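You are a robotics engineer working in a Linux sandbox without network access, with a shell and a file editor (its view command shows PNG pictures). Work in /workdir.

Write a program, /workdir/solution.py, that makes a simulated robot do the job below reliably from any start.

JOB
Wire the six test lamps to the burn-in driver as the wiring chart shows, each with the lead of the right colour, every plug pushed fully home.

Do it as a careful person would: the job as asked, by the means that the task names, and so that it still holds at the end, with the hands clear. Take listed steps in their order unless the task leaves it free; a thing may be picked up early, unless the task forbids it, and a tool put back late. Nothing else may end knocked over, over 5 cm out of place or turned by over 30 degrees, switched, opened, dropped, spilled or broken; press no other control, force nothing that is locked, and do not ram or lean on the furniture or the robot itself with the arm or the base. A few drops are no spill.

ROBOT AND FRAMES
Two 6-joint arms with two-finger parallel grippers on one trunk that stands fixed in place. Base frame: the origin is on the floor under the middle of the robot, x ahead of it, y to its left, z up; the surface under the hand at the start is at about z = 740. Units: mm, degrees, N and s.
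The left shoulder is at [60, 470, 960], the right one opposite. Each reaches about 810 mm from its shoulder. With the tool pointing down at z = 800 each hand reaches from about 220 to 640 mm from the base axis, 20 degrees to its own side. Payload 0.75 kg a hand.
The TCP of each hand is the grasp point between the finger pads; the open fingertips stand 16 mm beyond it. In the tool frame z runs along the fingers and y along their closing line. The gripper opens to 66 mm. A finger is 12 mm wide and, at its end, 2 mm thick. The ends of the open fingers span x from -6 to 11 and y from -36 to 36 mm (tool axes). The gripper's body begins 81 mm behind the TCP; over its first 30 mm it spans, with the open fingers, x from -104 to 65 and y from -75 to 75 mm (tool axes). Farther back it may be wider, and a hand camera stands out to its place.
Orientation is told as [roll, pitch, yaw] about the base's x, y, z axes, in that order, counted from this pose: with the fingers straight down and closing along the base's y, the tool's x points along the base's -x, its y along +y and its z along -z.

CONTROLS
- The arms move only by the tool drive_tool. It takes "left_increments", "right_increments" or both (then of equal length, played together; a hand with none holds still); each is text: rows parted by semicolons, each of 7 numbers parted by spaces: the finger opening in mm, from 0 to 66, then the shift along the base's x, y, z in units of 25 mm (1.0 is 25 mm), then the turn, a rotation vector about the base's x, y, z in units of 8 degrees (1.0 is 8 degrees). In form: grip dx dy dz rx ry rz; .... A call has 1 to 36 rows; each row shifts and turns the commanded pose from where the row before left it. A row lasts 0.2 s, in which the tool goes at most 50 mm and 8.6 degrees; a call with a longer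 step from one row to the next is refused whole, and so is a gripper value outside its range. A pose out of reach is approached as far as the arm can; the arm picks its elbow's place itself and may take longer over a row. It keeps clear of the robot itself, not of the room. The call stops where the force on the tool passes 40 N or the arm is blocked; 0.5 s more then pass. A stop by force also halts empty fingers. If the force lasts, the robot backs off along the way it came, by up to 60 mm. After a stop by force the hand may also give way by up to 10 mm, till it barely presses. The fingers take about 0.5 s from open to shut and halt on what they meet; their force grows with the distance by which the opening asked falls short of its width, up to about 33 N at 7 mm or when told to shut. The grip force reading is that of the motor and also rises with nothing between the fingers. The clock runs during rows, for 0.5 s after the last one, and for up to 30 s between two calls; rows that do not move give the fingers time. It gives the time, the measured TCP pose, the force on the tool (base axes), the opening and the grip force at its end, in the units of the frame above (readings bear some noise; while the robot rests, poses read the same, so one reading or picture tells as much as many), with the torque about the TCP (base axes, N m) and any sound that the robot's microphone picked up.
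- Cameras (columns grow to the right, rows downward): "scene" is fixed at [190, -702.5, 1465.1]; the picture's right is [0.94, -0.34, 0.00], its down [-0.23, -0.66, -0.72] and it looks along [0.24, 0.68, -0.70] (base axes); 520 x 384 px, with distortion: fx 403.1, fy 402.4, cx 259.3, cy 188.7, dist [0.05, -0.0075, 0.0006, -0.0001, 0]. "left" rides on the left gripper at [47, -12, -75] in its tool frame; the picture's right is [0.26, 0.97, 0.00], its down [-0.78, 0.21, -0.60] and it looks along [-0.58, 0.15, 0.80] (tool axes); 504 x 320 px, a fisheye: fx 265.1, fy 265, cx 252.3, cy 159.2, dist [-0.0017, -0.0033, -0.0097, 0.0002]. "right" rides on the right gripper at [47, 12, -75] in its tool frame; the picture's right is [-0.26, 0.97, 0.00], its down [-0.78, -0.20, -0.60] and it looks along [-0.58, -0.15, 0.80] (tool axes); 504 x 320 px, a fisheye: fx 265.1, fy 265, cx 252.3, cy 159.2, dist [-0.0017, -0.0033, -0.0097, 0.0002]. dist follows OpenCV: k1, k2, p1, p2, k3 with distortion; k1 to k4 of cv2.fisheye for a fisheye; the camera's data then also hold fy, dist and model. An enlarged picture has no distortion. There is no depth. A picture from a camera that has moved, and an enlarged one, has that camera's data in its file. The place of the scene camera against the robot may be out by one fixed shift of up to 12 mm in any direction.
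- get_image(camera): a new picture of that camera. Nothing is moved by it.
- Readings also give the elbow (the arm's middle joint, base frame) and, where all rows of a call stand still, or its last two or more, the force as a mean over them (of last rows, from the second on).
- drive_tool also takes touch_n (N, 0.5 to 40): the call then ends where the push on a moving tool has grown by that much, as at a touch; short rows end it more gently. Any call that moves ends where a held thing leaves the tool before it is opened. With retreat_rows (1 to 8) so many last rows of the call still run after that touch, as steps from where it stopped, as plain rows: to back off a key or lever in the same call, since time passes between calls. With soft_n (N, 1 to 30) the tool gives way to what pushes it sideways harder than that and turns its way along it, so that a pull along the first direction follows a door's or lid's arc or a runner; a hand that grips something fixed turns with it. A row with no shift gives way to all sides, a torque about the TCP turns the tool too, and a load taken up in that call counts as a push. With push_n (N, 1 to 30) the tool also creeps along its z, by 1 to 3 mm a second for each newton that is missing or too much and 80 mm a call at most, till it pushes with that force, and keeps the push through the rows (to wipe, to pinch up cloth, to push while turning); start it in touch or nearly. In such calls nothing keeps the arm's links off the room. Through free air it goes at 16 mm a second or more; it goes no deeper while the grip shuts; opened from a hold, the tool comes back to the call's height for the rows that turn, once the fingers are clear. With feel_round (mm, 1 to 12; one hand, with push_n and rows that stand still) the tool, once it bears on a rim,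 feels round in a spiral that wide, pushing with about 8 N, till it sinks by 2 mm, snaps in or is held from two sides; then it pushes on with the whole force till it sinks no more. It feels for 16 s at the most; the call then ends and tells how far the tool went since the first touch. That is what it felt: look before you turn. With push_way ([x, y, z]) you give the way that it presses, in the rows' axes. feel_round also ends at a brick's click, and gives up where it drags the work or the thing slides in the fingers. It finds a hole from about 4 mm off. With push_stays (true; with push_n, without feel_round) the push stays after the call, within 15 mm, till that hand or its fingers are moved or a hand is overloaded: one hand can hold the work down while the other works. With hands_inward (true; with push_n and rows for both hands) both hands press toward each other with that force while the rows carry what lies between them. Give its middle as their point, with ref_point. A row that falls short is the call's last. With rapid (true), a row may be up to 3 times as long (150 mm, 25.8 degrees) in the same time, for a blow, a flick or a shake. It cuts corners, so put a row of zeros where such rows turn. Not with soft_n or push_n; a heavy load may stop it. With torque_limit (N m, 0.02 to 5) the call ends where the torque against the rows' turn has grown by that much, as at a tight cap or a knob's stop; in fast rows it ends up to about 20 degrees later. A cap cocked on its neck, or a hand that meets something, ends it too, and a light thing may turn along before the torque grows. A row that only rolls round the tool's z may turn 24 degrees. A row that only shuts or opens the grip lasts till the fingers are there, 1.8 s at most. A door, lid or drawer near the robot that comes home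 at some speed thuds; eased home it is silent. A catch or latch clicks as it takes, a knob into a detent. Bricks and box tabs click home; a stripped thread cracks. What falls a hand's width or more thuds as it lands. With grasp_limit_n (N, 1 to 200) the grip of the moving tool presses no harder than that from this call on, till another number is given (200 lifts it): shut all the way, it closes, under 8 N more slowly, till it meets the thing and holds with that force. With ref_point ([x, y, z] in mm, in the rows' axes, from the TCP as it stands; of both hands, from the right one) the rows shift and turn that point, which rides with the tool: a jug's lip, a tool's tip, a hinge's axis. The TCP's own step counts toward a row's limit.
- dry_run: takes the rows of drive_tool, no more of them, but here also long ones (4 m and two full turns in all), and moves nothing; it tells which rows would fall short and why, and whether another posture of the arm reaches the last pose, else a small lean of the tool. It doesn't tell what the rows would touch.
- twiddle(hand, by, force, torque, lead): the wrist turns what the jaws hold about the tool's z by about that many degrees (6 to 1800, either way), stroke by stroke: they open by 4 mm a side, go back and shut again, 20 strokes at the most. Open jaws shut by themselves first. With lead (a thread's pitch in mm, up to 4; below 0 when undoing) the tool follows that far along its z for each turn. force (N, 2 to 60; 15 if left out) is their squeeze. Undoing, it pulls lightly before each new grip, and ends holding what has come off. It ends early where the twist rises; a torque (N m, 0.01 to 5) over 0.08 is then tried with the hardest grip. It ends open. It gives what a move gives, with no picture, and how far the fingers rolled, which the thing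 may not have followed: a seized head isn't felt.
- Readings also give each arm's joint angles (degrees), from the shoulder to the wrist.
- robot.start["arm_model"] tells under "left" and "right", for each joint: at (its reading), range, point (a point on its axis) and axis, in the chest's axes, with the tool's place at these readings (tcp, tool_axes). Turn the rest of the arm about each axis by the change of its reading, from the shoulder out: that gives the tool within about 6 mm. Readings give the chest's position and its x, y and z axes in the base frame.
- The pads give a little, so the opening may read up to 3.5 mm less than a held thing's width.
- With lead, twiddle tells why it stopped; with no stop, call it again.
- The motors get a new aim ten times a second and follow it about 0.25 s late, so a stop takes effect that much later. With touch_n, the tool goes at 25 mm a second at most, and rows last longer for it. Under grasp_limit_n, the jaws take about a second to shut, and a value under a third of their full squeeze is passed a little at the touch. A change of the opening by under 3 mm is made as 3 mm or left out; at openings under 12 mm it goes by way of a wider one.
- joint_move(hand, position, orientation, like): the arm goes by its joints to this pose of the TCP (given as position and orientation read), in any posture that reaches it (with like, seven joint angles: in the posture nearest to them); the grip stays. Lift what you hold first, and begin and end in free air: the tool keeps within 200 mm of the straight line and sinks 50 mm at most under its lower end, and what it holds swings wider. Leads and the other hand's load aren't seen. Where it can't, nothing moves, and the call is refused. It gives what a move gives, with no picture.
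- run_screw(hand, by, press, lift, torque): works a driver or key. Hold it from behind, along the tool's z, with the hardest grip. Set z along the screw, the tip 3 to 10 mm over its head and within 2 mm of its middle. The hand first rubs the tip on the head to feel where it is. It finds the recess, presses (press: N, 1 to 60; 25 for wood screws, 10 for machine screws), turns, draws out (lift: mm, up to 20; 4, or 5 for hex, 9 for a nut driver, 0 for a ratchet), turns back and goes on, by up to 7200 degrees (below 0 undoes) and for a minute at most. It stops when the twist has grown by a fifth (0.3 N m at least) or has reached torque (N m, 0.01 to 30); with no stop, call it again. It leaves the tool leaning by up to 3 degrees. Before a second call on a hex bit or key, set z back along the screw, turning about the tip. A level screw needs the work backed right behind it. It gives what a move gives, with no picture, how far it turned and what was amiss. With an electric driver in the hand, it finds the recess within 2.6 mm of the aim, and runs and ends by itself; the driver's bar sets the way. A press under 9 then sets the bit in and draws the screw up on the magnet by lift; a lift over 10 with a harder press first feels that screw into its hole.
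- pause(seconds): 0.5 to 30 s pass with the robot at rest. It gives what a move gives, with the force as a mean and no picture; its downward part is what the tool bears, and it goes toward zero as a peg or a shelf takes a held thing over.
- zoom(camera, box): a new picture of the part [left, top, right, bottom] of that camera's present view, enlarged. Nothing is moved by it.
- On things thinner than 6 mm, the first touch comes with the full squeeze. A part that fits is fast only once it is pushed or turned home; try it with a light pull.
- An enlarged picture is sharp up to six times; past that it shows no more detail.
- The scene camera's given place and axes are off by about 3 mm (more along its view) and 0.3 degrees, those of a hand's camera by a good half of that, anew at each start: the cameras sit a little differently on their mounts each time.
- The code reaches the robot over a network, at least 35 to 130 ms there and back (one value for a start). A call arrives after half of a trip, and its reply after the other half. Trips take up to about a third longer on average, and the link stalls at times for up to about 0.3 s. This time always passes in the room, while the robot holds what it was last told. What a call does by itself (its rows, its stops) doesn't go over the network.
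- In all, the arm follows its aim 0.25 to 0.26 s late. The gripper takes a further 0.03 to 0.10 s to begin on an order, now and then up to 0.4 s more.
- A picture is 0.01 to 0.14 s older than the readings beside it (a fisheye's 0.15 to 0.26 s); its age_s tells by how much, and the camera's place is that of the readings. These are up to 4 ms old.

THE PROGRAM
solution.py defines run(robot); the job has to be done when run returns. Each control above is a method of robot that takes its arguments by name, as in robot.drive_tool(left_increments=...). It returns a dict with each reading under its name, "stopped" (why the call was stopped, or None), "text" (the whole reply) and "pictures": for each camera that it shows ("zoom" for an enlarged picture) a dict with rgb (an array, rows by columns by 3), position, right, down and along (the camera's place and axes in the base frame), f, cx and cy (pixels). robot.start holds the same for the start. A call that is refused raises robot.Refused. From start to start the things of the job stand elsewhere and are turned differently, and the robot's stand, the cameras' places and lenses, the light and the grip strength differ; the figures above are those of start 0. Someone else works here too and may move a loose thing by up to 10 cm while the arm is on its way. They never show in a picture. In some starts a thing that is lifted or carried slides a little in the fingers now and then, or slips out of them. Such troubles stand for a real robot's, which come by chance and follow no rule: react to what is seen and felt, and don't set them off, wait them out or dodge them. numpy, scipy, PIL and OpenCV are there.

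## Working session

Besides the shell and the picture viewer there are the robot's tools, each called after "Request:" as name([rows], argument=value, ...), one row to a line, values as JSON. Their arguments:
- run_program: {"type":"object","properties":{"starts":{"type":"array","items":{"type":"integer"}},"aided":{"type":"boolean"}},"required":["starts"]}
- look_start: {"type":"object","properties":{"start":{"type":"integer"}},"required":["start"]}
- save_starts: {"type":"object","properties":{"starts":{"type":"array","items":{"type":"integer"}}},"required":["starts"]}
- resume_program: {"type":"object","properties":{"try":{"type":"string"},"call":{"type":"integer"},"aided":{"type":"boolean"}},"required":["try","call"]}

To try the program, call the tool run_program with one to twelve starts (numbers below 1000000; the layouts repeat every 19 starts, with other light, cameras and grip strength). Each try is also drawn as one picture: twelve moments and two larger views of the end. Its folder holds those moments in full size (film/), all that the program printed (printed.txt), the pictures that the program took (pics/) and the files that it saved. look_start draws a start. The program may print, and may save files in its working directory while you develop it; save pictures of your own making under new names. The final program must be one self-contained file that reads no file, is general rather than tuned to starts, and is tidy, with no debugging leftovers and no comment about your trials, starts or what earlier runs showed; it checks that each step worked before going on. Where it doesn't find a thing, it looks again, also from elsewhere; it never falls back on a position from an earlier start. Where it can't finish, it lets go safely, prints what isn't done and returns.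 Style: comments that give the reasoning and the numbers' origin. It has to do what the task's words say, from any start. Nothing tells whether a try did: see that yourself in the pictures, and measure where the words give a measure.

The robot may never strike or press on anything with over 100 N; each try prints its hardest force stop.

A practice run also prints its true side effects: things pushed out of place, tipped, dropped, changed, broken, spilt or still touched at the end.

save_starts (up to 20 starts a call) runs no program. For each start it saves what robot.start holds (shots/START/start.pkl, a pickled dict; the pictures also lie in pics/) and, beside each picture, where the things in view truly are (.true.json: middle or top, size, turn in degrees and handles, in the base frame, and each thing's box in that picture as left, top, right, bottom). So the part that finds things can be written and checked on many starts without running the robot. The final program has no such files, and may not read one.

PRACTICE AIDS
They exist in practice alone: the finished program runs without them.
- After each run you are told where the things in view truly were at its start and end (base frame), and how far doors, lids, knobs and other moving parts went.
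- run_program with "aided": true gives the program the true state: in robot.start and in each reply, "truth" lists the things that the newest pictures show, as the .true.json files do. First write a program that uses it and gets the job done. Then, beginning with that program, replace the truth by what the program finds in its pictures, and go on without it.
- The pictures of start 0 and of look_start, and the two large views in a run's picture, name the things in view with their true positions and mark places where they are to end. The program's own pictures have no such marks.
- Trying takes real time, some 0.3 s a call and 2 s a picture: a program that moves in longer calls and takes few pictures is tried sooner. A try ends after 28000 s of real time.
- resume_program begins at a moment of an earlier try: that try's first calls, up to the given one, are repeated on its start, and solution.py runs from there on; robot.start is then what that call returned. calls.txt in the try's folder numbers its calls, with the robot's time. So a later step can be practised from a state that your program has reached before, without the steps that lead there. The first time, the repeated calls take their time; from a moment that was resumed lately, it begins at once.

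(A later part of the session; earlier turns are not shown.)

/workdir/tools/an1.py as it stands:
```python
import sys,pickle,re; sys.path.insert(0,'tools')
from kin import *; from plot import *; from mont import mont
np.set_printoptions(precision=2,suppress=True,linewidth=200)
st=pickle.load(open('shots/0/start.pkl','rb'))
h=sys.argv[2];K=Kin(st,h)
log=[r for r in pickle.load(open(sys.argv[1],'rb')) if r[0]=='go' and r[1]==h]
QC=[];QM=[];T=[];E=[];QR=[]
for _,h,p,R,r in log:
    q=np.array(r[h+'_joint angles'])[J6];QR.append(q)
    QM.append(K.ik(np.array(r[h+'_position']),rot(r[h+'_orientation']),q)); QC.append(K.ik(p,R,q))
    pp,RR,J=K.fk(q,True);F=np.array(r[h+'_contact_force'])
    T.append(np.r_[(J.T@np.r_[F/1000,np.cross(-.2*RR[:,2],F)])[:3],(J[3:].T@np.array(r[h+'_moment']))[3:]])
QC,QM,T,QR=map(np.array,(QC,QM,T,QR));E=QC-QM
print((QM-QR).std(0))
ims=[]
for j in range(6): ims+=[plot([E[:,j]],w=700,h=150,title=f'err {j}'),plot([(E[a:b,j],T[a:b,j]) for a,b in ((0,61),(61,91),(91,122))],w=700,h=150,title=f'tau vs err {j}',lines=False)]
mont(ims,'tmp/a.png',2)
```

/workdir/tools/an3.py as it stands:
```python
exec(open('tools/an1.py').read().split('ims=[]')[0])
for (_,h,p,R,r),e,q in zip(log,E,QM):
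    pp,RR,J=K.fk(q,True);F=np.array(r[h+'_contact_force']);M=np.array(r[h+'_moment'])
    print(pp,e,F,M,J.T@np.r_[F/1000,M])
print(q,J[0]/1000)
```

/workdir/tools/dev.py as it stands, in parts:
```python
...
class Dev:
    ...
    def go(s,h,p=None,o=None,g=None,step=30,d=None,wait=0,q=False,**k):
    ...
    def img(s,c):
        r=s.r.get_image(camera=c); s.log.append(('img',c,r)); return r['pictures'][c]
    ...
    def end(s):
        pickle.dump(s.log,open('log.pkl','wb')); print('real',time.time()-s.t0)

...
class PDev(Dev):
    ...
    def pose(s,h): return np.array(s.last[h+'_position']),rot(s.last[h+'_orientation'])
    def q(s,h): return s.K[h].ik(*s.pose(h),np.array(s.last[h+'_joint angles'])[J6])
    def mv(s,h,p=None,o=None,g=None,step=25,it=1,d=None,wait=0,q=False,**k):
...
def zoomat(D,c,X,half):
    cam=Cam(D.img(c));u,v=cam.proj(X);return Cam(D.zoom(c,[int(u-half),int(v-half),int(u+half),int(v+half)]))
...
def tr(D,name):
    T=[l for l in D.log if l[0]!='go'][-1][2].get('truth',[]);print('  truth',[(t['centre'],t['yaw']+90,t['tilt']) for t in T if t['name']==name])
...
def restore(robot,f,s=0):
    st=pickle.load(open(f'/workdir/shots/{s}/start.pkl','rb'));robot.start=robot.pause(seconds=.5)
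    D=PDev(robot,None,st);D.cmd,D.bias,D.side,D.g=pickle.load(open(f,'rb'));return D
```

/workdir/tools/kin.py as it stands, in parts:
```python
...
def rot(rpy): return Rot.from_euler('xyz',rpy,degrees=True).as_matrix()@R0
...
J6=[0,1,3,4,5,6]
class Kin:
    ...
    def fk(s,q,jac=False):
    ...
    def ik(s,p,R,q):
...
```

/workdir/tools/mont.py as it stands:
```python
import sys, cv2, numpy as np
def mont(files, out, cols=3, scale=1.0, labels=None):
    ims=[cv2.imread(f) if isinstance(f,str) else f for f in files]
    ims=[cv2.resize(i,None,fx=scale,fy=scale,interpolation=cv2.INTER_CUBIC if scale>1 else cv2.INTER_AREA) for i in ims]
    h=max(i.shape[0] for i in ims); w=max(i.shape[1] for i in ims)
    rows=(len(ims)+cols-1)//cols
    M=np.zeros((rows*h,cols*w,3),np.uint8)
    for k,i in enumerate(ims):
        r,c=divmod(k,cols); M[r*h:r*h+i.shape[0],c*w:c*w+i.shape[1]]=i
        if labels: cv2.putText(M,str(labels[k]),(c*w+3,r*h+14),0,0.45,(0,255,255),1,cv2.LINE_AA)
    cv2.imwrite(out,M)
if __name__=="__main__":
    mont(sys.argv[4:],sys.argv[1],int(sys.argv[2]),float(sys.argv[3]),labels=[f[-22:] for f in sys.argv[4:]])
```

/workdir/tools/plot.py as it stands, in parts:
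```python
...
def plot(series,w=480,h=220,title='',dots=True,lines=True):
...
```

Request:
resume_program(try="008_start0", call=17, aided=true)

```text
start 0: the program ran to its end; ended at 29 s after 16 calls; force stops 1, the hardest at 40 N; side effects: bi blue lead b is still touched; picture: runs/011_start0/film.png
truly, at the start (base frame, mm): red lead middle [332.0, 166.0, 745.0]; red plug middle [446.0, 146.0, 747.0], turned -117.0 degrees; red plug middle [445.0, 91.0, 747.0], turned -116.0 degrees; yellow lead middle [291.0, 231.0, 744.0]; yellow plug middle [430.0, 257.0, 747.0], turned -90.0 degrees; yellow plug middle [395.0, 195.0, 747.0], turned -84.0 degrees; blue lead middle [348.0, 21.0, 743.0]; blue plug middle [473.0, 45.0, 747.0], turned -93.0 degrees; blue plug middle [470.0, -15.0, 747.0], turned -93.0 degrees; white lead middle [271.0, -367.0, 743.0]; white plug middle [387.0, -314.0, 747.0], turned -79.0 degrees; white plug middle [398.0, -373.0, 747.0], turned -79.0 degrees; green lead middle [358.0, -130.0, 743.0]; green plug middle [483.0, -102.0, 747.0], turned -91.0 degrees; green plug middle [480.0, -163.0, 747.0], turned -92.0 degrees; black lead middle [276.0, -220.0, 760.0]
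truly, at the end (base frame, mm): red lead middle [332.0, 166.0, 745.0]; red plug middle [446.0, 146.0, 747.0], turned -117.0 degrees; red plug middle [445.0, 91.0, 747.0], turned -116.0 degrees; yellow lead middle [291.0, 231.0, 744.0]; yellow plug middle [430.0, 257.0, 747.0], turned -90.0 degrees; yellow plug middle [395.0, 195.0, 747.0], turned -84.0 degrees; blue lead middle [373.0, -2.0, 753.0]; blue plug middle [473.0, 45.0, 747.0], turned -93.0 degrees; blue plug middle [512.0, -28.0, 785.0], turned -94.0 degrees; white lead middle [271.0, -367.0, 743.0]; white plug middle [387.0, -314.0, 747.0], turned -79.0 degrees; white plug middle [398.0, -373.0, 747.0], turned -79.0 degrees; green lead middle [358.0, -130.0, 743.0]; green plug middle [483.0, -102.0, 747.0], turned -91.0 degrees; green plug middle [480.0, -163.0, 747.0], turned -92.0 degrees; black lead middle [276.0, -220.0, 760.0]
GO r [510.15 -32.4  800.65] [ 22.97 -28.4  -13.58] -> [499.9, -31.9, 796.4] [22.6, -28.1, -12.6] F [-15.3, -13.0, 3.7] g 12.3 33.2 None 22.5
  truth [([473.0, 45.0, 747.0], -3.0, 90), ([508.0, -28.0, 785.0], -4.0, 89)]
GO r [516.81 -35.28 804.31] [ 23.33 -28.88 -14.04] -> [501.5, -31.4, 796.1] [22.7, -28.2, -12.8] F [-14.5, -8.1, 3.2] g 12.3 33.1 None 24.4
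  truth [([473.0, 45.0, 747.0], -3.0, 90), ([510.0, -28.0, 785.0], -4.0, 90)]
GO r [522.64 -37.53 807.11] [ 23.61 -29.24 -14.38] -> [502.0, -31.5, 796.1] [22.6, -28.2, -12.5] F [-23.3, -16.6, 3.5] g 12.3 33.2 None 26.0
  truth [([473.0, 45.0, 747.0], -3.0, 90), ([511.0, -28.0, 785.0], -4.0, 89)]
GO r [527.37 -39.81 809.91] [ 23.88 -29.61 -14.73] -> [503.1, -31.4, 796.2] [22.6, -28.1, -12.6] F [-22.0, -9.8, 3.7] g 12.3 33.3 None 27.7
  truth [([473.0, 45.0, 747.0], -3.0, 90), ([512.0, -28.0, 785.0], -4.0, 89)]
GO r [532.67 -42.16 812.76] [ 24.16 -29.98 -15.08] -> [503.7, -31.7, 796.1] [22.5, -28.1, -12.7] F [-2.9, -0.8, 0.3] g 12.3 33.2 stopped in row 4 (right hand): the force on the tool passed its limit at 40 N (the readings are from after the stop); the commanded pose is now the measured one 29.2
    ['stops so far: 1, the hardest at 40 N', 'stopped in row 4 (right hand): the force on the tool passed its limit at 40 N (the readings are from after the stop); the commanded pose is now the measured one']
  truth [([473.0, 45.0, 747.0], -3.0, 90), ([512.0, -28.0, 785.0], -4.0, 90)]
real 15.9463951587677
```

```bash
cd /workdir; python3 tools/an3.py runs/011*/log.pkl right;  python3 tools/mont.py tmp/a.png 4 0.6 $(ls runs/011*/pics/*zoom.png | tail -4)
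```

```text
[0.02 0.04 0.03 0.11 0.04 0.11]
[499.9 -31.9 796.4] [-0.68  0.65 -2.07  0.59  0.95 -0.68] [-15.3 -13.    3.7] [-0.09  0.2  -0.04] [0.94 1.16 5.35 0.62 2.8  0.05]
[501.5 -31.4 796.1] [-1.25  0.31 -2.07  0.6   0.81 -1.16] [-14.5  -8.1   3.2] [-0.29  0.39 -0.14] [2.64 1.06 4.42 0.81 2.23 0.08]
[502.  -31.5 796.1] [-1.69  0.32 -2.48  0.24  0.79 -0.89] [-23.3 -16.6   3.5] [0.24 0.14 0.05] [2.93 2.31 7.72 1.16 3.48 0.12]
[503.1 -31.4 796.2] [-2.04  0.09 -2.38 -0.32  0.5  -0.68] [-22.   -9.8   3.7] [-0.38  0.48 -0.24] [5.06 1.9  6.39 1.32 3.02 0.14]
[503.7 -31.7 796.1] [-2.51 -0.   -2.61 -0.33  0.25 -1.06] [-2.9 -0.8  0.3] [ 0.03 -0.23 -0.02] [ 0.9   0.05  0.54  0.05  0.14 -0.03]
[ 48.21  47.17  75.36 -26.15  26.04  75.56] [-0.44 -0.11 -0.22 -0.07 -0.05 -0.  ]
```

View /workdir/tmp/a.png

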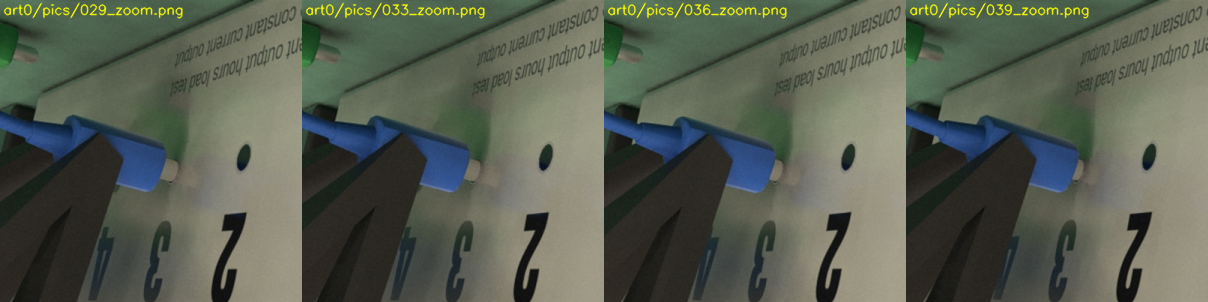

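```bash
cd /workdir; cat > solution.py <<'E'
import sys; sys.path.insert(0,'/workdir/tools')
from dev import *
KS=np.array([3.3,2.4,4.5,.8,1.2,.5])
def run(robot):
    D=restore(robot,'/workdir/runs/008_start0/state_a.pkl');h='right';K=D.K[h]
    H=np.array([531.61,-29.46,786.49])
    D.mv('left',[490,150,900],[0,-20,-90],q=1)
    def look(): zoomat(D,'left',H+[-10,0,0],20);tr(D,'blue plug')
    p0,Ra=D.pose(h);q0=D.q(h);off=K.ik(*D.cmd[h],q0)-q0;look()
    for i,F in enumerate((4,8,11,11,11,14,17,20,23,26,29,32)):
        p,R=D.pose(h);q=K.ik(p0+[p[0]-p0[0],0,0],Ra,q0);J=K.fk(q,True)[2]
        o=off.copy()
        if i>=5:
            qm=D.q(h);Wt=np.diag([1,1,1,30,30,30.]);fr=[0,1,3,4,5]
            d=np.linalg.lstsq(Wt@J[:,fr],Wt@J[:,2]*(q[2]-qm[2]),rcond=None)[0];q[fr]+=d;q[2]=qm[2];o[2]+=.45
        r=D.go(h,*K.fk(q+o+J[0]/1000*F/KS),wait=2 if i not in(3,4) else 15,step=4);look()
        if r['stopped']:break
    D.end()
E
```

```text
(no output)
```

Request:
resume_program(try="008_start0", call=17, aided=true)

```text
start 0: the program ran to its end; ended at 43 s after 31 calls; force stops 1, the hardest at 40 N; side effects: bi blue lead b is still touched; picture: runs/012_start0/film.png
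truly, at the start (base frame, mm): red lead middle [332.0, 166.0, 745.0]; red plug middle [446.0, 146.0, 747.0], turned -117.0 degrees; red plug middle [445.0, 91.0, 747.0], turned -116.0 degrees; yellow lead middle [291.0, 231.0, 744.0]; yellow plug middle [430.0, 257.0, 747.0], turned -90.0 degrees; yellow plug middle [395.0, 195.0, 747.0], turned -84.0 degrees; blue lead middle [348.0, 21.0, 743.0]; blue plug middle [473.0, 45.0, 747.0], turned -93.0 degrees; blue plug middle [470.0, -15.0, 747.0], turned -93.0 degrees; white lead middle [271.0, -367.0, 743.0]; white plug middle [387.0, -314.0, 747.0], turned -79.0 degrees; white plug middle [398.0, -373.0, 747.0], turned -79.0 degrees; green lead middle [358.0, -130.0, 743.0]; green plug middle [483.0, -102.0, 747.0], turned -91.0 degrees; green plug middle [480.0, -163.0, 747.0], turned -92.0 degrees; black lead middle [276.0, -220.0, 760.0]
truly, at the end (base frame, mm): red lead middle [332.0, 166.0, 745.0]; red plug middle [446.0, 146.0, 747.0], turned -117.0 degrees; red plug middle [445.0, 91.0, 747.0], turned -116.0 degrees; yellow lead middle [291.0, 231.0, 744.0]; yellow plug middle [430.0, 257.0, 747.0], turned -90.0 degrees; yellow plug middle [395.0, 195.0, 747.0], turned -84.0 degrees; blue lead middle [373.0, -3.0, 753.0]; blue plug middle [473.0, 45.0, 747.0], turned -93.0 degrees; blue plug middle [513.0, -29.0, 785.0], turned -93.0 degrees; white lead middle [271.0, -367.0, 743.0]; white plug middle [387.0, -314.0, 747.0], turned -79.0 degrees; white plug middle [398.0, -373.0, 747.0], turned -79.0 degrees; green lead middle [358.0, -130.0, 743.0]; green plug middle [483.0, -102.0, 747.0], turned -91.0 degrees; green plug middle [480.0, -163.0, 747.0], turned -92.0 degrees; black lead middle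 [276.0, -220.0, 760.0]
  truth [([473.0, 45.0, 747.0], -3.0, 90), ([508.0, -28.0, 785.0], -5.0, 89)]
GO r [510.15 -32.4  800.65] [ 22.97 -28.4  -13.58] -> [500.3, -31.8, 796.4] [22.6, -28.2, -12.6] F [-12.6, -10.9, 5.2] g 12.3 33.0 None 24.5
  truth [([473.0, 45.0, 747.0], -3.0, 90), ([509.0, -28.0, 785.0], -4.0, 89)]
GO r [517.11 -35.29 804.32] [ 23.34 -28.88 -14.04] -> [501.4, -31.7, 796.2] [22.7, -28.2, -12.9] F [-12.9, -7.9, 3.7] g 12.3 33.0 None 26.4
  truth [([473.0, 45.0, 747.0], -3.0, 90), ([510.0, -28.0, 785.0], -4.0, 89)]
GO r [522.44 -37.52 807.11] [ 23.61 -29.24 -14.38] -> [502.5, -31.4, 795.9] [22.5, -28.2, -12.6] F [-22.5, -15.6, 4.0] g 12.3 33.6 None 28.1
  truth [([473.0, 45.0, 747.0], -3.0, 90), ([511.0, -28.0, 785.0], -4.0, 89)]
GO r [523.54 -37.55 807.14] [ 23.62 -29.24 -14.38] -> [502.7, -31.4, 796.0] [22.6, -28.1, -12.7] F [-27.7, -19.3, 4.2] g 12.3 32.8 None 32.1
  truth [([473.0, 45.0, 747.0], -3.0, 90), ([511.0, -28.0, 785.0], -4.0, 89)]
GO r [523.74 -37.56 807.15] [ 23.62 -29.24 -14.38] -> [502.7, -31.4, 796.0] [22.6, -28.1, -12.7] F [-25.7, -17.7, 3.8] g 12.3 33.3 None 36.2
  truth [([473.0, 45.0, 747.0], -3.0, 90), ([511.0, -28.0, 785.0], -4.0, 89)]
GO r [526.26 -41.58 807.01] [ 23.29 -29.32 -14.47] -> [502.9, -31.6, 795.9] [22.4, -28.2, -12.2] F [-19.5, -4.4, 3.7] g 12.3 32.6 None 37.9
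  truth [([473.0, 45.0, 747.0], -3.0, 90), ([511.0, -29.0, 785.0], -4.0, 89)]
GO r [530.67 -43.88 809.8 ] [ 23.6  -29.71 -14.83] -> [503.3, -31.4, 796.1] [22.5, -28.2, -12.4] F [-24.0, -11.0, 4.0] g 12.3 32.6 None 39.5
  truth [([473.0, 45.0, 747.0], -3.0, 90), ([512.0, -29.0, 785.0], -4.0, 90)]
GO r [535.26 -46.23 812.62] [ 23.86 -30.07 -15.18] -> [504.3, -31.7, 796.0] [22.3, -28.4, -12.2] F [-29.2, -13.3, 4.0] g 12.3 33.1 None 41.2
  truth [([473.0, 45.0, 747.0], -3.0, 90), ([513.0, -29.0, 785.0], -4.0, 90)]
GO r [540.44 -48.66 815.5 ] [ 24.19 -30.48 -15.54] -> [504.3, -32.0, 795.9] [22.2, -28.4, -12.0] F [-2.2, -2.1, 1.5] g 12.3 32.4 stopped in row 3 (right hand): the force on the tool passed its limit at 40 N (the readings are from after the stop); the commanded pose is now the measured one 42.5
    ['stops so far: 1, the hardest at 40 N', 'stopped in row 3 (right hand): the force on the tool passed its limit at 40 N (the readings are from after the stop); the commanded pose is now the measured one']
  truth [([473.0, 45.0, 747.0], -3.0, 90), ([513.0, -29.0, 785.0], -3.0, 90)]
real 39.97452139854431
```

```bash
cd /workdir; python3 tools/an3.py runs/012*/log.pkl right;  python3 tools/mont.py tmp/a.png 5 0.55 $(ls runs/012*/pics/*zoom.png | sed -n '5p;7p;10p;12p;$p')
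```

```text
[0.03 0.04 0.04 0.06 0.04 0.07]
[500.3 -31.8 796.4] [-0.69  0.59 -1.99  0.78  0.96 -0.81] [-12.6 -10.9   5.2] [-0.28  0.29 -0.11] [ 0.61 -0.12  3.91  0.44  2.39  0.03]
[501.4 -31.7 796.2] [-1.28  0.39 -2.22  0.8   0.81 -1.46] [-12.9  -7.9   3.7] [-0.25  0.4  -0.16] [2.01 0.53 3.83 0.72 2.06 0.12]
[502.5 -31.4 795.9] [-1.69  0.16 -2.18  0.26  0.53 -0.96] [-22.5 -15.6   4. ] [ 0.12  0.14 -0.03] [2.93 1.88 7.2  1.1  3.36 0.13]
[502.7 -31.4 796. ] [-1.73  0.28 -2.41  0.24  0.63 -1.12] [-27.7 -19.3   4.2] [ 0.24 -0.08  0.13] [ 3.73  2.54  8.91  1.17  3.99 -0.  ]
[502.7 -31.4 796. ] [-1.75  0.31 -2.45  0.28  0.65 -1.17] [-25.7 -17.7   3.8] [ 0.29 -0.02  0.14] [3.57 2.38 8.24 1.16 3.63 0.03]
[502.9 -31.6 795.9] [-2.08  0.22 -2.3  -0.05  0.82 -0.64] [-19.5  -4.4   3.7] [-0.47  0.23 -0.09] [ 6.51  0.87  4.45  1.05  1.88 -0.1 ]
[503.3 -31.4 796.1] [-2.49  0.05 -2.34 -0.25  0.61 -0.87] [-24. -11.   4.] [-0.29  0.59 -0.12] [5.53 2.09 7.01 1.47 3.22 0.12]
[504.3 -31.7 796. ] [-2.88 -0.15 -2.41 -0.22  0.41 -0.88] [-29.2 -13.3   4. ] [-0.21  0.59 -0.07] [6.82 2.88 8.62 1.78 3.77 0.12]
[504.3 -32.  795.9] [-3.32 -0.17 -2.78 -0.53  0.29 -0.75] [-2.2 -2.1  1.5] [ 0.24 -0.28  0.13] [ 0.16 -0.8   0.07 -0.08 -0.03 -0.06]
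[ 48.14  47.21  75.35 -26.19  25.95  74.86] [-0.44 -0.11 -0.22 -0.07 -0.05 -0.  ]
```

View /workdir/tmp/a.png

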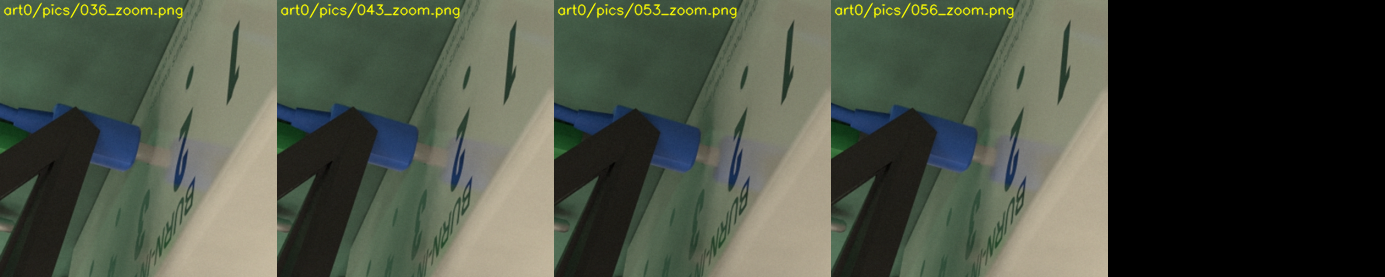

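```bash
cd /workdir; cat > solution.py <<'E'
import sys; sys.path.insert(0,'/workdir/tools')
from dev import *
KS=np.array([2.8,2.4,6,.8,1.2,.5])
def run(robot):
    D=restore(robot,'/workdir/runs/008_start0/state_a.pkl');h='right';K=D.K[h]
    H=np.array([531.61,-29.46,786.49])
    D.mv('left',[490,150,900],[0,-20,-90],q=1)
    def look(): zoomat(D,'left',H+[-10,0,0],20);tr(D,'blue plug')
    p0,Ra=D.pose(h);q0=D.q(h);off=K.ik(*D.cmd[h],q0)-q0;look()
    for i,F in enumerate((8,12,20,25,30,35,40)):
        p,R=D.pose(h);q=K.ik(p0+[p[0]-p0[0],0,0],Ra,q0);J=K.fk(q,True)[2]
        r=D.go(h,*K.fk(q+off+J[0]/1000*F/KS),wait=2,step=4 if i<2 else 45);look()
        if r['stopped']:D.cmd[h]=list(D.pose(h))
    D.go(h,g=20,wait=2);look()
    D.end()
E
```

```text
(no output)
```

Request:
resume_program(try="008_start0", call=17, aided=true)

```text
start 0: the program ran to its end; ended at 36 s after 28 calls; force stops 4, the hardest at 40 N; side effects: none; picture: runs/013_start0/film.png
truly, at the start (base frame, mm): red lead middle [332.0, 166.0, 745.0]; red plug middle [446.0, 146.0, 747.0], turned -117.0 degrees; red plug middle [445.0, 91.0, 747.0], turned -116.0 degrees; yellow lead middle [291.0, 231.0, 744.0]; yellow plug middle [430.0, 257.0, 747.0], turned -90.0 degrees; yellow plug middle [395.0, 195.0, 747.0], turned -84.0 degrees; blue lead middle [348.0, 21.0, 743.0]; blue plug middle [473.0, 45.0, 747.0], turned -93.0 degrees; blue plug middle [470.0, -15.0, 747.0], turned -93.0 degrees; white lead middle [271.0, -367.0, 743.0]; white plug middle [387.0, -314.0, 747.0], turned -79.0 degrees; white plug middle [398.0, -373.0, 747.0], turned -79.0 degrees; green lead middle [358.0, -130.0, 743.0]; green plug middle [483.0, -102.0, 747.0], turned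 -91.0 degrees; green plug middle [480.0, -163.0, 747.0], turned -92.0 degrees; black lead middle [276.0, -220.0, 760.0]
truly, at the end (base frame, mm): red lead middle [332.0, 166.0, 745.0]; red plug middle [446.0, 146.0, 747.0], turned -117.0 degrees; red plug middle [445.0, 91.0, 747.0], turned -116.0 degrees; yellow lead middle [291.0, 231.0, 744.0]; yellow plug middle [430.0, 257.0, 747.0], turned -90.0 degrees; yellow plug middle [395.0, 195.0, 747.0], turned -84.0 degrees; blue lead middle [375.0, -5.0, 753.0]; blue plug middle [473.0, 45.0, 747.0], turned -93.0 degrees; blue plug middle [515.0, -29.0, 786.0], turned -94.0 degrees; white lead middle [271.0, -367.0, 743.0]; white plug middle [387.0, -314.0, 747.0], turned -79.0 degrees; white plug middle [398.0, -373.0, 747.0], turned -79.0 degrees; green lead middle [358.0, -130.0, 743.0]; green plug middle [483.0, -102.0, 747.0], turned -91.0 degrees; green plug middle [480.0, -163.0, 747.0], turned -92.0 degrees; black lead middle [276.0, -220.0, 760.0]
0, 0.5, 0.0] g 12.3 33.0 stopped in row 3 (right hand): the force on the tool passed its limit at 40 N (the readings are from after the stop); the commanded pose is now the measured one 29.9
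    ['stops so far: 1, the hardest at 40 N', 'stopped in row 3 (right hand): the force on the tool passed its limit at 40 N (the readings are from after the stop); the commanded pose is now the measured one']
  truth [([473.0, 45.0, 747.0], -3.0, 90), ([514.0, -29.0, 785.0], -4.0, 89)]
GO r [556.45 -60.27 822.81] [ 25.   -31.44 -17.16] -> [506.3, -32.5, 797.6] [22.3, -28.4, -12.2] F [-1.6, -3.2, 1.1] g 12.3 32.7 stopped in row 4 (right hand): the force on the tool passed its limit at 40 N (the readings are from after the stop); the commanded pose is now the measured one 31.5
    ['stops so far: 2, the hardest at 40 N', 'stopped in row 4 (right hand): the force on the tool passed its limit at 40 N (the readings are from after the stop); the commanded pose is now the measured one']
  truth [([473.0, 45.0, 747.0], -3.0, 90), ([514.0, -29.0, 786.0], -4.0, 87)]
GO r [564.94 -65.97 827.3 ] [ 25.41 -32.05 -17.85] -> [507.2, -32.5, 797.6] [21.9, -28.2, -12.2] F [0.7, 3.4, 3.2] g 12.3 33.3 stopped in row 3 (right hand): the force on the tool passed its limit at 40 N (the readings are from after the stop); the commanded pose is now the measured one 32.9
    ['stops so far: 3, the hardest at 40 N', 'stopped in row 3 (right hand): the force on the tool passed its limit at 40 N (the readings are from after the stop); the commanded pose is now the measured one']
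  truth [([473.0, 45.0, 747.0], -3.0, 90), ([514.0, -29.0, 786.0], -4.0, 87)]
GO r [573.13 -71.82 831.83] [ 25.82 -32.67 -18.55] -> [507.5, -32.3, 797.2] [21.8, -28.3, -11.9] F [-2.4, -2.3, 1.8] g 12.3 33.3 stopped in row 4 (right hand): the force on the tool passed its limit at 40 N (the readings are from after the stop); the commanded pose is now the measured one 34.5
    ['stops so far: 4, the hardest at 40 N', 'stopped in row 4 (right hand): the force on the tool passed its limit at 40 N (the readings are from after the stop); the commanded pose is now the measured one']
  truth [([473.0, 45.0, 747.0], -3.0, 90), ([515.0, -29.0, 786.0], -4.0, 88)]
GO r [507.5 -32.3 797.2] [ 21.8 -28.3 -11.9] -> [507.1, -32.2, 797.0] [21.9, -28.0, -12.1] F [-5.9, -7.6, 0.3] g 20.4 0.1 None 36.0
    ['stops so far: 4, the hardest at 40 N']
  truth [([473.0, 45.0, 747.0], -3.0, 90), ([515.0, -29.0, 786.0], -4.0, 88)]
real 32.86853098869324
```

```bash
cd /workdir; python3 tools/mont.py tmp/a.png 5 0.55 $(ls runs/013*/pics/*zoom.png | tail -9)
```

```text
(no output)
```

View /workdir/tmp/a.png

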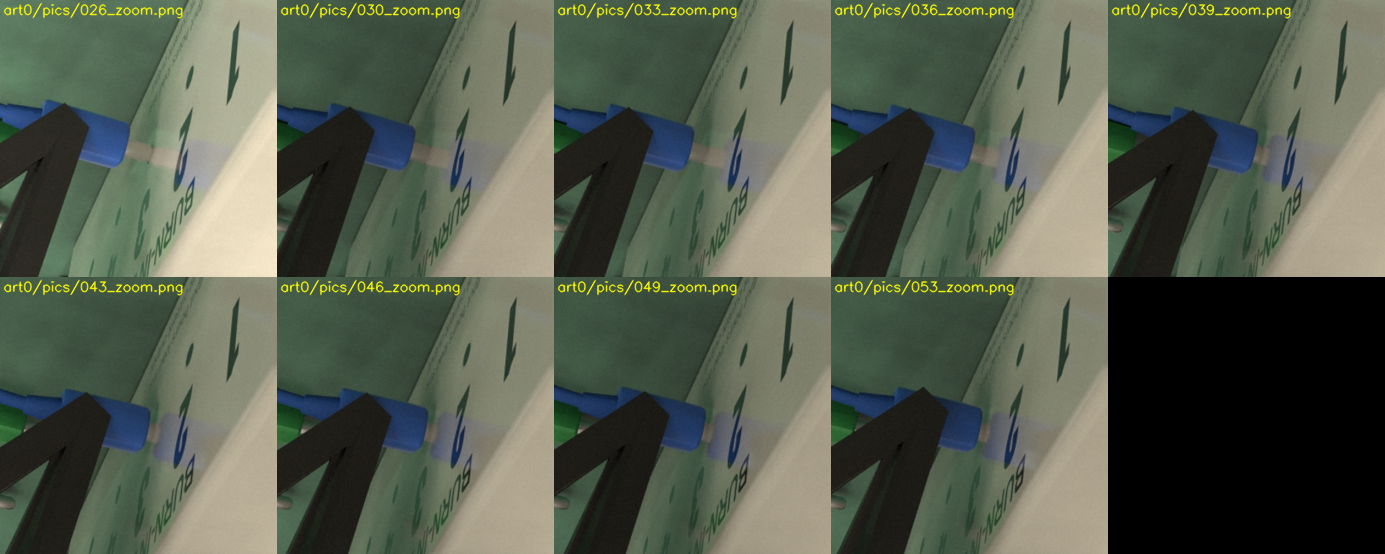

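```bash
cd /workdir; cat >> tools/dev.py <<'E'
KS=np.array([2.8,2.4,7,1.0,1.4,.5]);WD=np.array([.15,1.06,.35,.08,.25,.08])
def press(D,h,Fs,look,relief=1.0,r0=np.array([0,0,-10.]),follow=True):
    K=D.K[h];p0,Ra=D.pose(h);q0=D.q(h);bias=K.ik(*D.cmd[h],q0)-q0-WD*D.side[h];d=np.array([1.,0,0]);side=D.side[h].copy()
    for F in Fs:
        qm=D.q(h);p,R,J=K.fk(qm,True);Wt=np.diag([1,1,1,30,30,30.]);fr=[0,1,3,4,5]
        e=np.r_[(p0-p)*[0,1,1],Rot.from_matrix(Ra@R.T).as_rotvec()]
        dq=np.zeros(6);dq[fr]=np.degrees(np.linalg.lstsq(Wt@J[:,fr],Wt@e,rcond=None)[0])
        v=np.zeros(6);v[fr]=np.degrees(np.linalg.lstsq(Wt@J[:,fr],np.r_[d,0,0,0],rcond=None)[0])
        tau=J.T@np.r_[F*d/1000,np.cross(r0,F*d)/1000];tau[2]-=np.sign(tau[2])*min(relief,abs(tau[2]))
        r=D.go(h,*K.fk(qm+dq+bias+WD*np.sign(v)+tau/KS),wait=3,step=6);look()
        if r['stopped']:D.cmd[h]=list(D.pose(h));break
E
cat > solution.py <<'E'
import sys; sys.path.insert(0,'/workdir/tools')
from dev import *
def run(robot):
    D=restore(robot,'/workdir/runs/008_start0/state_a.pkl');h='right';K=D.K[h]
    H=np.array([531.61,-29.46,786.49])
    D.mv('left',[490,150,900],[0,-20,-90],q=1)
    def look(): zoomat(D,'left',H+[-10,0,0],20);tr(D,'blue plug')
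    press(D,h,(8,14,20,24,28,32,36,0),look)
    D.go(h,g=20,wait=2);look()
    D.mv(h,d=[-30,0,50],q=1)
    D.mv('left',[400,200,900],[0,-20,0],q=1)
    for h,y,pt in(('right',-290,20),('left',205,20)):
        D.mv(h,[460,y,850],[0,-pt,0],g=66,q=1)
        D.mv(h,[470,y,815],[0,-pt,0],q=1,it=2);D.img(h)
        D.mv(h,[500,y,815],[0,-pt,0],g=0,q=1,it=1)
        D.mv(h,[522,y,815],[0,-pt,0],step=3)
        press(D,h,(5,10,15,20,25,30,0),lambda:0,r0=np.array([10,0,-14.]))
        D.mv(h,[470,y,815],[0,-pt,0],q=1);D.go(h,g=66,wait=2,q=1);D.img(h)
    D.end()
E
```

```text
(no output)
```

Request:
resume_program(try="008_start0", call=17, aided=true)

```text
start 0: the program ran to its end; ended at 81 s after 57 calls; force stops 2, the hardest at 48 N; side effects: none; picture: runs/014_start0/film.png
truly, at the start (base frame, mm): red lead middle [332.0, 166.0, 745.0]; red plug middle [446.0, 146.0, 747.0], turned -117.0 degrees; red plug middle [445.0, 91.0, 747.0], turned -116.0 degrees; yellow lead middle [291.0, 231.0, 744.0]; yellow plug middle [430.0, 257.0, 747.0], turned -90.0 degrees; yellow plug middle [395.0, 195.0, 747.0], turned -84.0 degrees; blue lead middle [348.0, 21.0, 743.0]; blue plug middle [473.0, 45.0, 747.0], turned -93.0 degrees; blue plug middle [470.0, -15.0, 747.0], turned -93.0 degrees; white lead middle [271.0, -367.0, 743.0]; white plug middle [387.0, -314.0, 747.0], turned -79.0 degrees; white plug middle [398.0, -373.0, 747.0], turned -79.0 degrees; green lead middle [358.0, -130.0, 743.0]; green plug middle [483.0, -102.0, 747.0], turned -91.0 degrees; green plug middle [480.0, -163.0, 747.0], turned -92.0 degrees; black lead middle [276.0, -220.0, 760.0]
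truly, at the end (base frame, mm): red lead middle [332.0, 166.0, 745.0]; red plug middle [446.0, 146.0, 747.0], turned -117.0 degrees; red plug middle [445.0, 91.0, 747.0], turned -116.0 degrees; yellow lead middle [291.0, 231.0, 744.0]; yellow plug middle [430.0, 257.0, 747.0], turned -90.0 degrees; yellow plug middle [395.0, 195.0, 747.0], turned -84.0 degrees; blue lead middle [376.0, -6.0, 753.0]; blue plug middle [473.0, 45.0, 747.0], turned -93.0 degrees; blue plug middle [516.0, -29.0, 786.0], turned -94.0 degrees; white lead middle [271.0, -367.0, 743.0]; white plug middle [387.0, -314.0, 747.0], turned -79.0 degrees; white plug middle [398.0, -373.0, 747.0], turned -79.0 degrees; green lead middle [358.0, -130.0, 743.0]; green plug middle [483.0, -102.0, 747.0], turned -91.0 degrees; green plug middle [480.0, -163.0, 747.0], turned -92.0 degrees; black lead middle [276.0, -220.0, 760.0]
 2.4 -0.6] [0.3, -19.5, 0.7] F [-15.1, -6.2, 1.7] g 0.0 25.8 
GO r [ 530.81 -289.78  813.89] [  0.01 -20.72   0.12] -> [522.2, -288.3, 814.8] [0.5, -19.6, 0.5] F [-7.9, 0.2, 6.2] g 0.0 26.0 None 57.5
GO r [ 536.68 -290.75  818.65] [  0.45 -22.01  -0.  ] -> [522.4, -288.2, 814.7] [0.6, -19.6, 0.5] F [-16.6, -2.9, 6.0] g 0.0 26.2 None 59.2
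GO r [ 541.94 -291.78  823.51] [  0.74 -23.14   0.04] -> [522.5, -288.1, 814.5] [0.6, -19.7, 0.3] F [-23.1, -1.9, 5.8] g 0.0 25.4 None 60.8
GO r [ 547.   -292.9   828.46] [  1.17 -24.28  -0.27] -> [522.7, -287.9, 814.5] [0.5, -19.8, 0.2] F [-25.9, 0.6, 7.0] g 0.0 25.9 None 62.4
GO r [ 552.1  -294.13  833.45] [  1.49 -25.37  -0.4 ] -> [523.0, -285.2, 814.3] [1.0, -20.2, 0.4] F [2.2, 2.1, -0.4] g 0.0 0.0 stopped in row 5 (right hand): the force on the tool passed its limit at 48 N (the readings are from after the stop); the commanded pose is now the measured one 63.8
    ['stops so far: 1, the hardest at 48 N', 'stopped in row 5 (right hand): the force on the tool passed its limit at 48 N (the readings are from after the stop); the commanded pose is now the measured one']
    ['stops so far: 1, the hardest at 48 N']
    ['stops so far: 1, the hardest at 48 N']
    ['stops so far: 1, the hardest at 48 N']
    ['stops so far: 1, the hardest at 48 N']
    ['stops so far: 1, the hardest at 48 N']
    ['stops so far: 1, the hardest at 48 N']
MV l [522. 205. 815.] err [-0.4 -1.1 -2.2] [0.0, -20.3, 0.1] F [-16.3, 10.3, 2.5] g 0.0 25.7 
    ['stops so far: 1, the hardest at 48 N']
GO l [530.49 206.22 821.93] [ -0.52 -21.51   0.44] -> [522.4, 204.1, 812.7] [0.0, -20.2, 0.0] F [-17.3, 9.5, 4.0] g 0.0 25.4 None 75.1
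    ['stops so far: 1, the hardest at 48 N']
GO l [536.97 208.59 826.53] [ -0.81 -22.48   0.65] -> [522.6, 204.3, 812.6] [0.2, -20.1, -0.6] F [-31.5, 12.5, 4.2] g 0.0 25.1 None 76.7
    ['stops so far: 1, the hardest at 48 N']
GO l [542.79 211.02 831.2 ] [ -1.08 -23.44   0.86] -> [522.4, 204.8, 812.8] [0.0, -19.9, 0.0] F [3.0, -1.5, 1.1] g 0.0 0.1 stopped in row 4 (left hand): the force on the tool passed its limit at 47 N (the readings are from after the stop); the commanded pose is now the measured one 78.0
    ['stops so far: 2, the hardest at 48 N', 'stopped in row 4 (left hand): the force on the tool passed its limit at 47 N (the readings are from after the stop); the commanded pose is now the measured one']
    ['stops so far: 2, the hardest at 48 N']
    ['stops so far: 2, the hardest at 48 N']
real 67.4828999042511
```

```bash
cd /workdir; head -18 runs/014*/printed.txt | sed 's/.*->//; s/(\[473[^)]*)//'; python3 tools/mont.py tmp/a.png 5 0.55 $(ls runs/014*/pics/*zoom.png | tail -7) $(ls runs/014*/pics/*t.png | tail -3)
```

```text
 [500.5, -31.9, 796.1] [22.7, -28.3, -12.4] F [-10.9, -4.9, 4.0] g 12.3 33.1 None 24.6
  truth [, ([509.0, -29.0, 785.0], -4.0, 90)]
 [501.9, -32.1, 796.1] [22.8, -28.5, -12.2] F [-19.4, -7.7, 2.6] g 12.3 33.0 None 26.7
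  truth [, ([510.0, -29.0, 785.0], -3.0, 90)]
 [503.0, -32.2, 796.1] [23.2, -28.5, -12.5] F [-24.0, -5.8, 2.8] g 12.3 33.4 None 28.7
  truth [, ([512.0, -29.0, 785.0], -3.0, 90)]
 [505.1, -31.9, 796.4] [23.6, -28.8, -12.6] F [-26.7, -4.3, 2.5] g 12.3 33.0 None 30.6
  truth [, ([514.0, -29.0, 785.0], -4.0, 89)]
 [505.6, -32.0, 796.6] [23.4, -29.1, -12.3] F [-33.6, -9.5, 1.2] g 12.3 32.7 None 32.5
  truth [, ([514.0, -29.0, 786.0], -3.0, 88)]
 [506.0, -32.1, 796.7] [23.4, -29.3, -12.0] F [-34.5, -2.1, 1.3] g 12.3 33.6 None 34.4
  truth [, ([515.0, -29.0, 786.0], -3.0, 88)]
 [508.1, -32.2, 797.2] [23.7, -29.6, -12.3] F [-36.5, -4.6, 1.6] g 12.3 33.0 None 36.3
    ['heard: snap']
  truth [, ([516.0, -29.0, 786.0], -3.0, 87)]
 [508.6, -32.6, 796.6] [24.4, -29.1, -13.3] F [-10.2, -6.9, 8.0] g 12.3 33.1 None 40.2
  truth [, ([516.0, -29.0, 786.0], -4.0, 88)]
 [508.8, -32.7, 795.1] [24.3, -29.0, -13.3] F [-12.9, -15.6, 5.0] g 20.4 0.0 None 41.9
```

View /workdir/tmp/a.png

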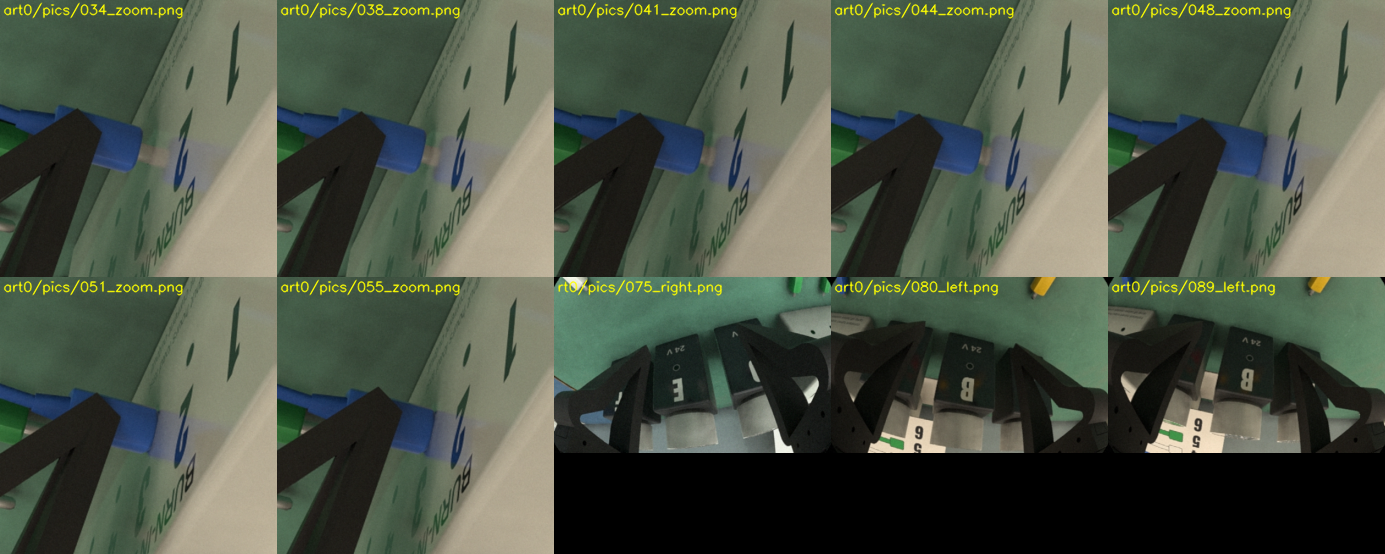

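```bash
cd /workdir; cat > solution.py <<'E'
import sys; sys.path.insert(0,'/workdir/tools')
from dev import *
def run(robot):
    D=Dev(robot);h='right'
    P=np.array([450,-200,850.]);K=Kin(robot.start,h)
    D.go(h,P,[0,-20,0],q=1,wait=3)
    q0=K.ik(P,rot([0,-20,0]),np.array(D.last[h+'_joint angles'])[J6])
    v=np.array([1,1,-1,1,1,1.])
    D.go(h,*K.fk(q0-3*v),q=1);D.go(h,*K.fk(q0),q=1)
    for i in range(70): D.go(h,*K.fk(q0+v*i*.04),q=1,wait=2)
    for i in range(20): D.go(h,d=[.01*(-1)**i,0,0],q=1,wait=2)
    for i in range(10): D.go(h,q=1,wait=2)
    for i in range(70,0,-1): D.go(h,*K.fk(q0+v*i*.04),q=1,wait=2)
    D.end()
E
cat > tools/an4.py <<'E'
exec(open('tools/an1.py').read().split('ims=[]')[0])
ims=[];a=int(sys.argv[3])
for j in range(6): ims+=[plot([QC[a:,j],QM[a:,j]],w=600,h=160,title=f'q {j}'),plot([T[a:,j]],w=600,h=160,title=f'tau {j}'),plot([(E[a:,j],T[a:,j])],w=300,h=160,lines=False)]
M=np.vstack([np.hstack(ims[i:i+3]) for i in range(0,18,3)]);cv2.imwrite('tmp/a.png',M)
E
```

```text
(no output)
```

Request:
run_program(starts=[0], aided=true)

```text
start 0: the program ran to its end; ended at 214 s after 173 calls; force stops 0; side effects: none; picture: runs/015_start0/film.png
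truly, at the start (base frame, mm): red lead middle [332.0, 166.0, 745.0]; red plug middle [446.0, 146.0, 747.0], turned -117.0 degrees; red plug middle [445.0, 91.0, 747.0], turned -116.0 degrees; yellow lead middle [291.0, 231.0, 744.0]; yellow plug middle [430.0, 257.0, 747.0], turned -90.0 degrees; yellow plug middle [395.0, 195.0, 747.0], turned -84.0 degrees; blue lead middle [348.0, 21.0, 743.0]; blue plug middle [473.0, 45.0, 747.0], turned -93.0 degrees; blue plug middle [470.0, -15.0, 747.0], turned -93.0 degrees; white lead middle [271.0, -367.0, 743.0]; white plug middle [387.0, -314.0, 747.0], turned -79.0 degrees; white plug middle [398.0, -373.0, 747.0], turned -79.0 degrees; green lead middle [358.0, -130.0, 743.0]; green plug middle [483.0, -102.0, 747.0], turned -91.0 degrees; green plug middle [480.0, -163.0, 747.0], turned -92.0 degrees; black lead middle [276.0, -220.0, 760.0]
truly, at the end (base frame, mm): red lead middle [332.0, 166.0, 745.0]; red plug middle [446.0, 146.0, 747.0], turned -117.0 degrees; red plug middle [445.0, 91.0, 747.0], turned -116.0 degrees; yellow lead middle [291.0, 231.0, 744.0]; yellow plug middle [430.0, 257.0, 747.0], turned -90.0 degrees; yellow plug middle [395.0, 195.0, 747.0], turned -84.0 degrees; blue lead middle [348.0, 21.0, 743.0]; blue plug middle [473.0, 45.0, 747.0], turned -93.0 degrees; blue plug middle [470.0, -15.0, 747.0], turned -93.0 degrees; white lead middle [271.0, -367.0, 743.0]; white plug middle [387.0, -314.0, 747.0], turned -79.0 degrees; white plug middle [398.0, -373.0, 747.0], turned -79.0 degrees; green lead middle [358.0, -130.0, 743.0]; green plug middle [483.0, -102.0, 747.0], turned -91.0 degrees; green plug middle [480.0, -163.0, 747.0], turned -92.0 degrees; black lead middle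 [276.0, -220.0, 760.0]
real 124.96620488166809
```

```bash
cd /workdir; python3 tools/an4.py runs/015*/log.pkl right 2
```

```text
[0.03 0.03 0.05 0.06 0.06 0.07]
```

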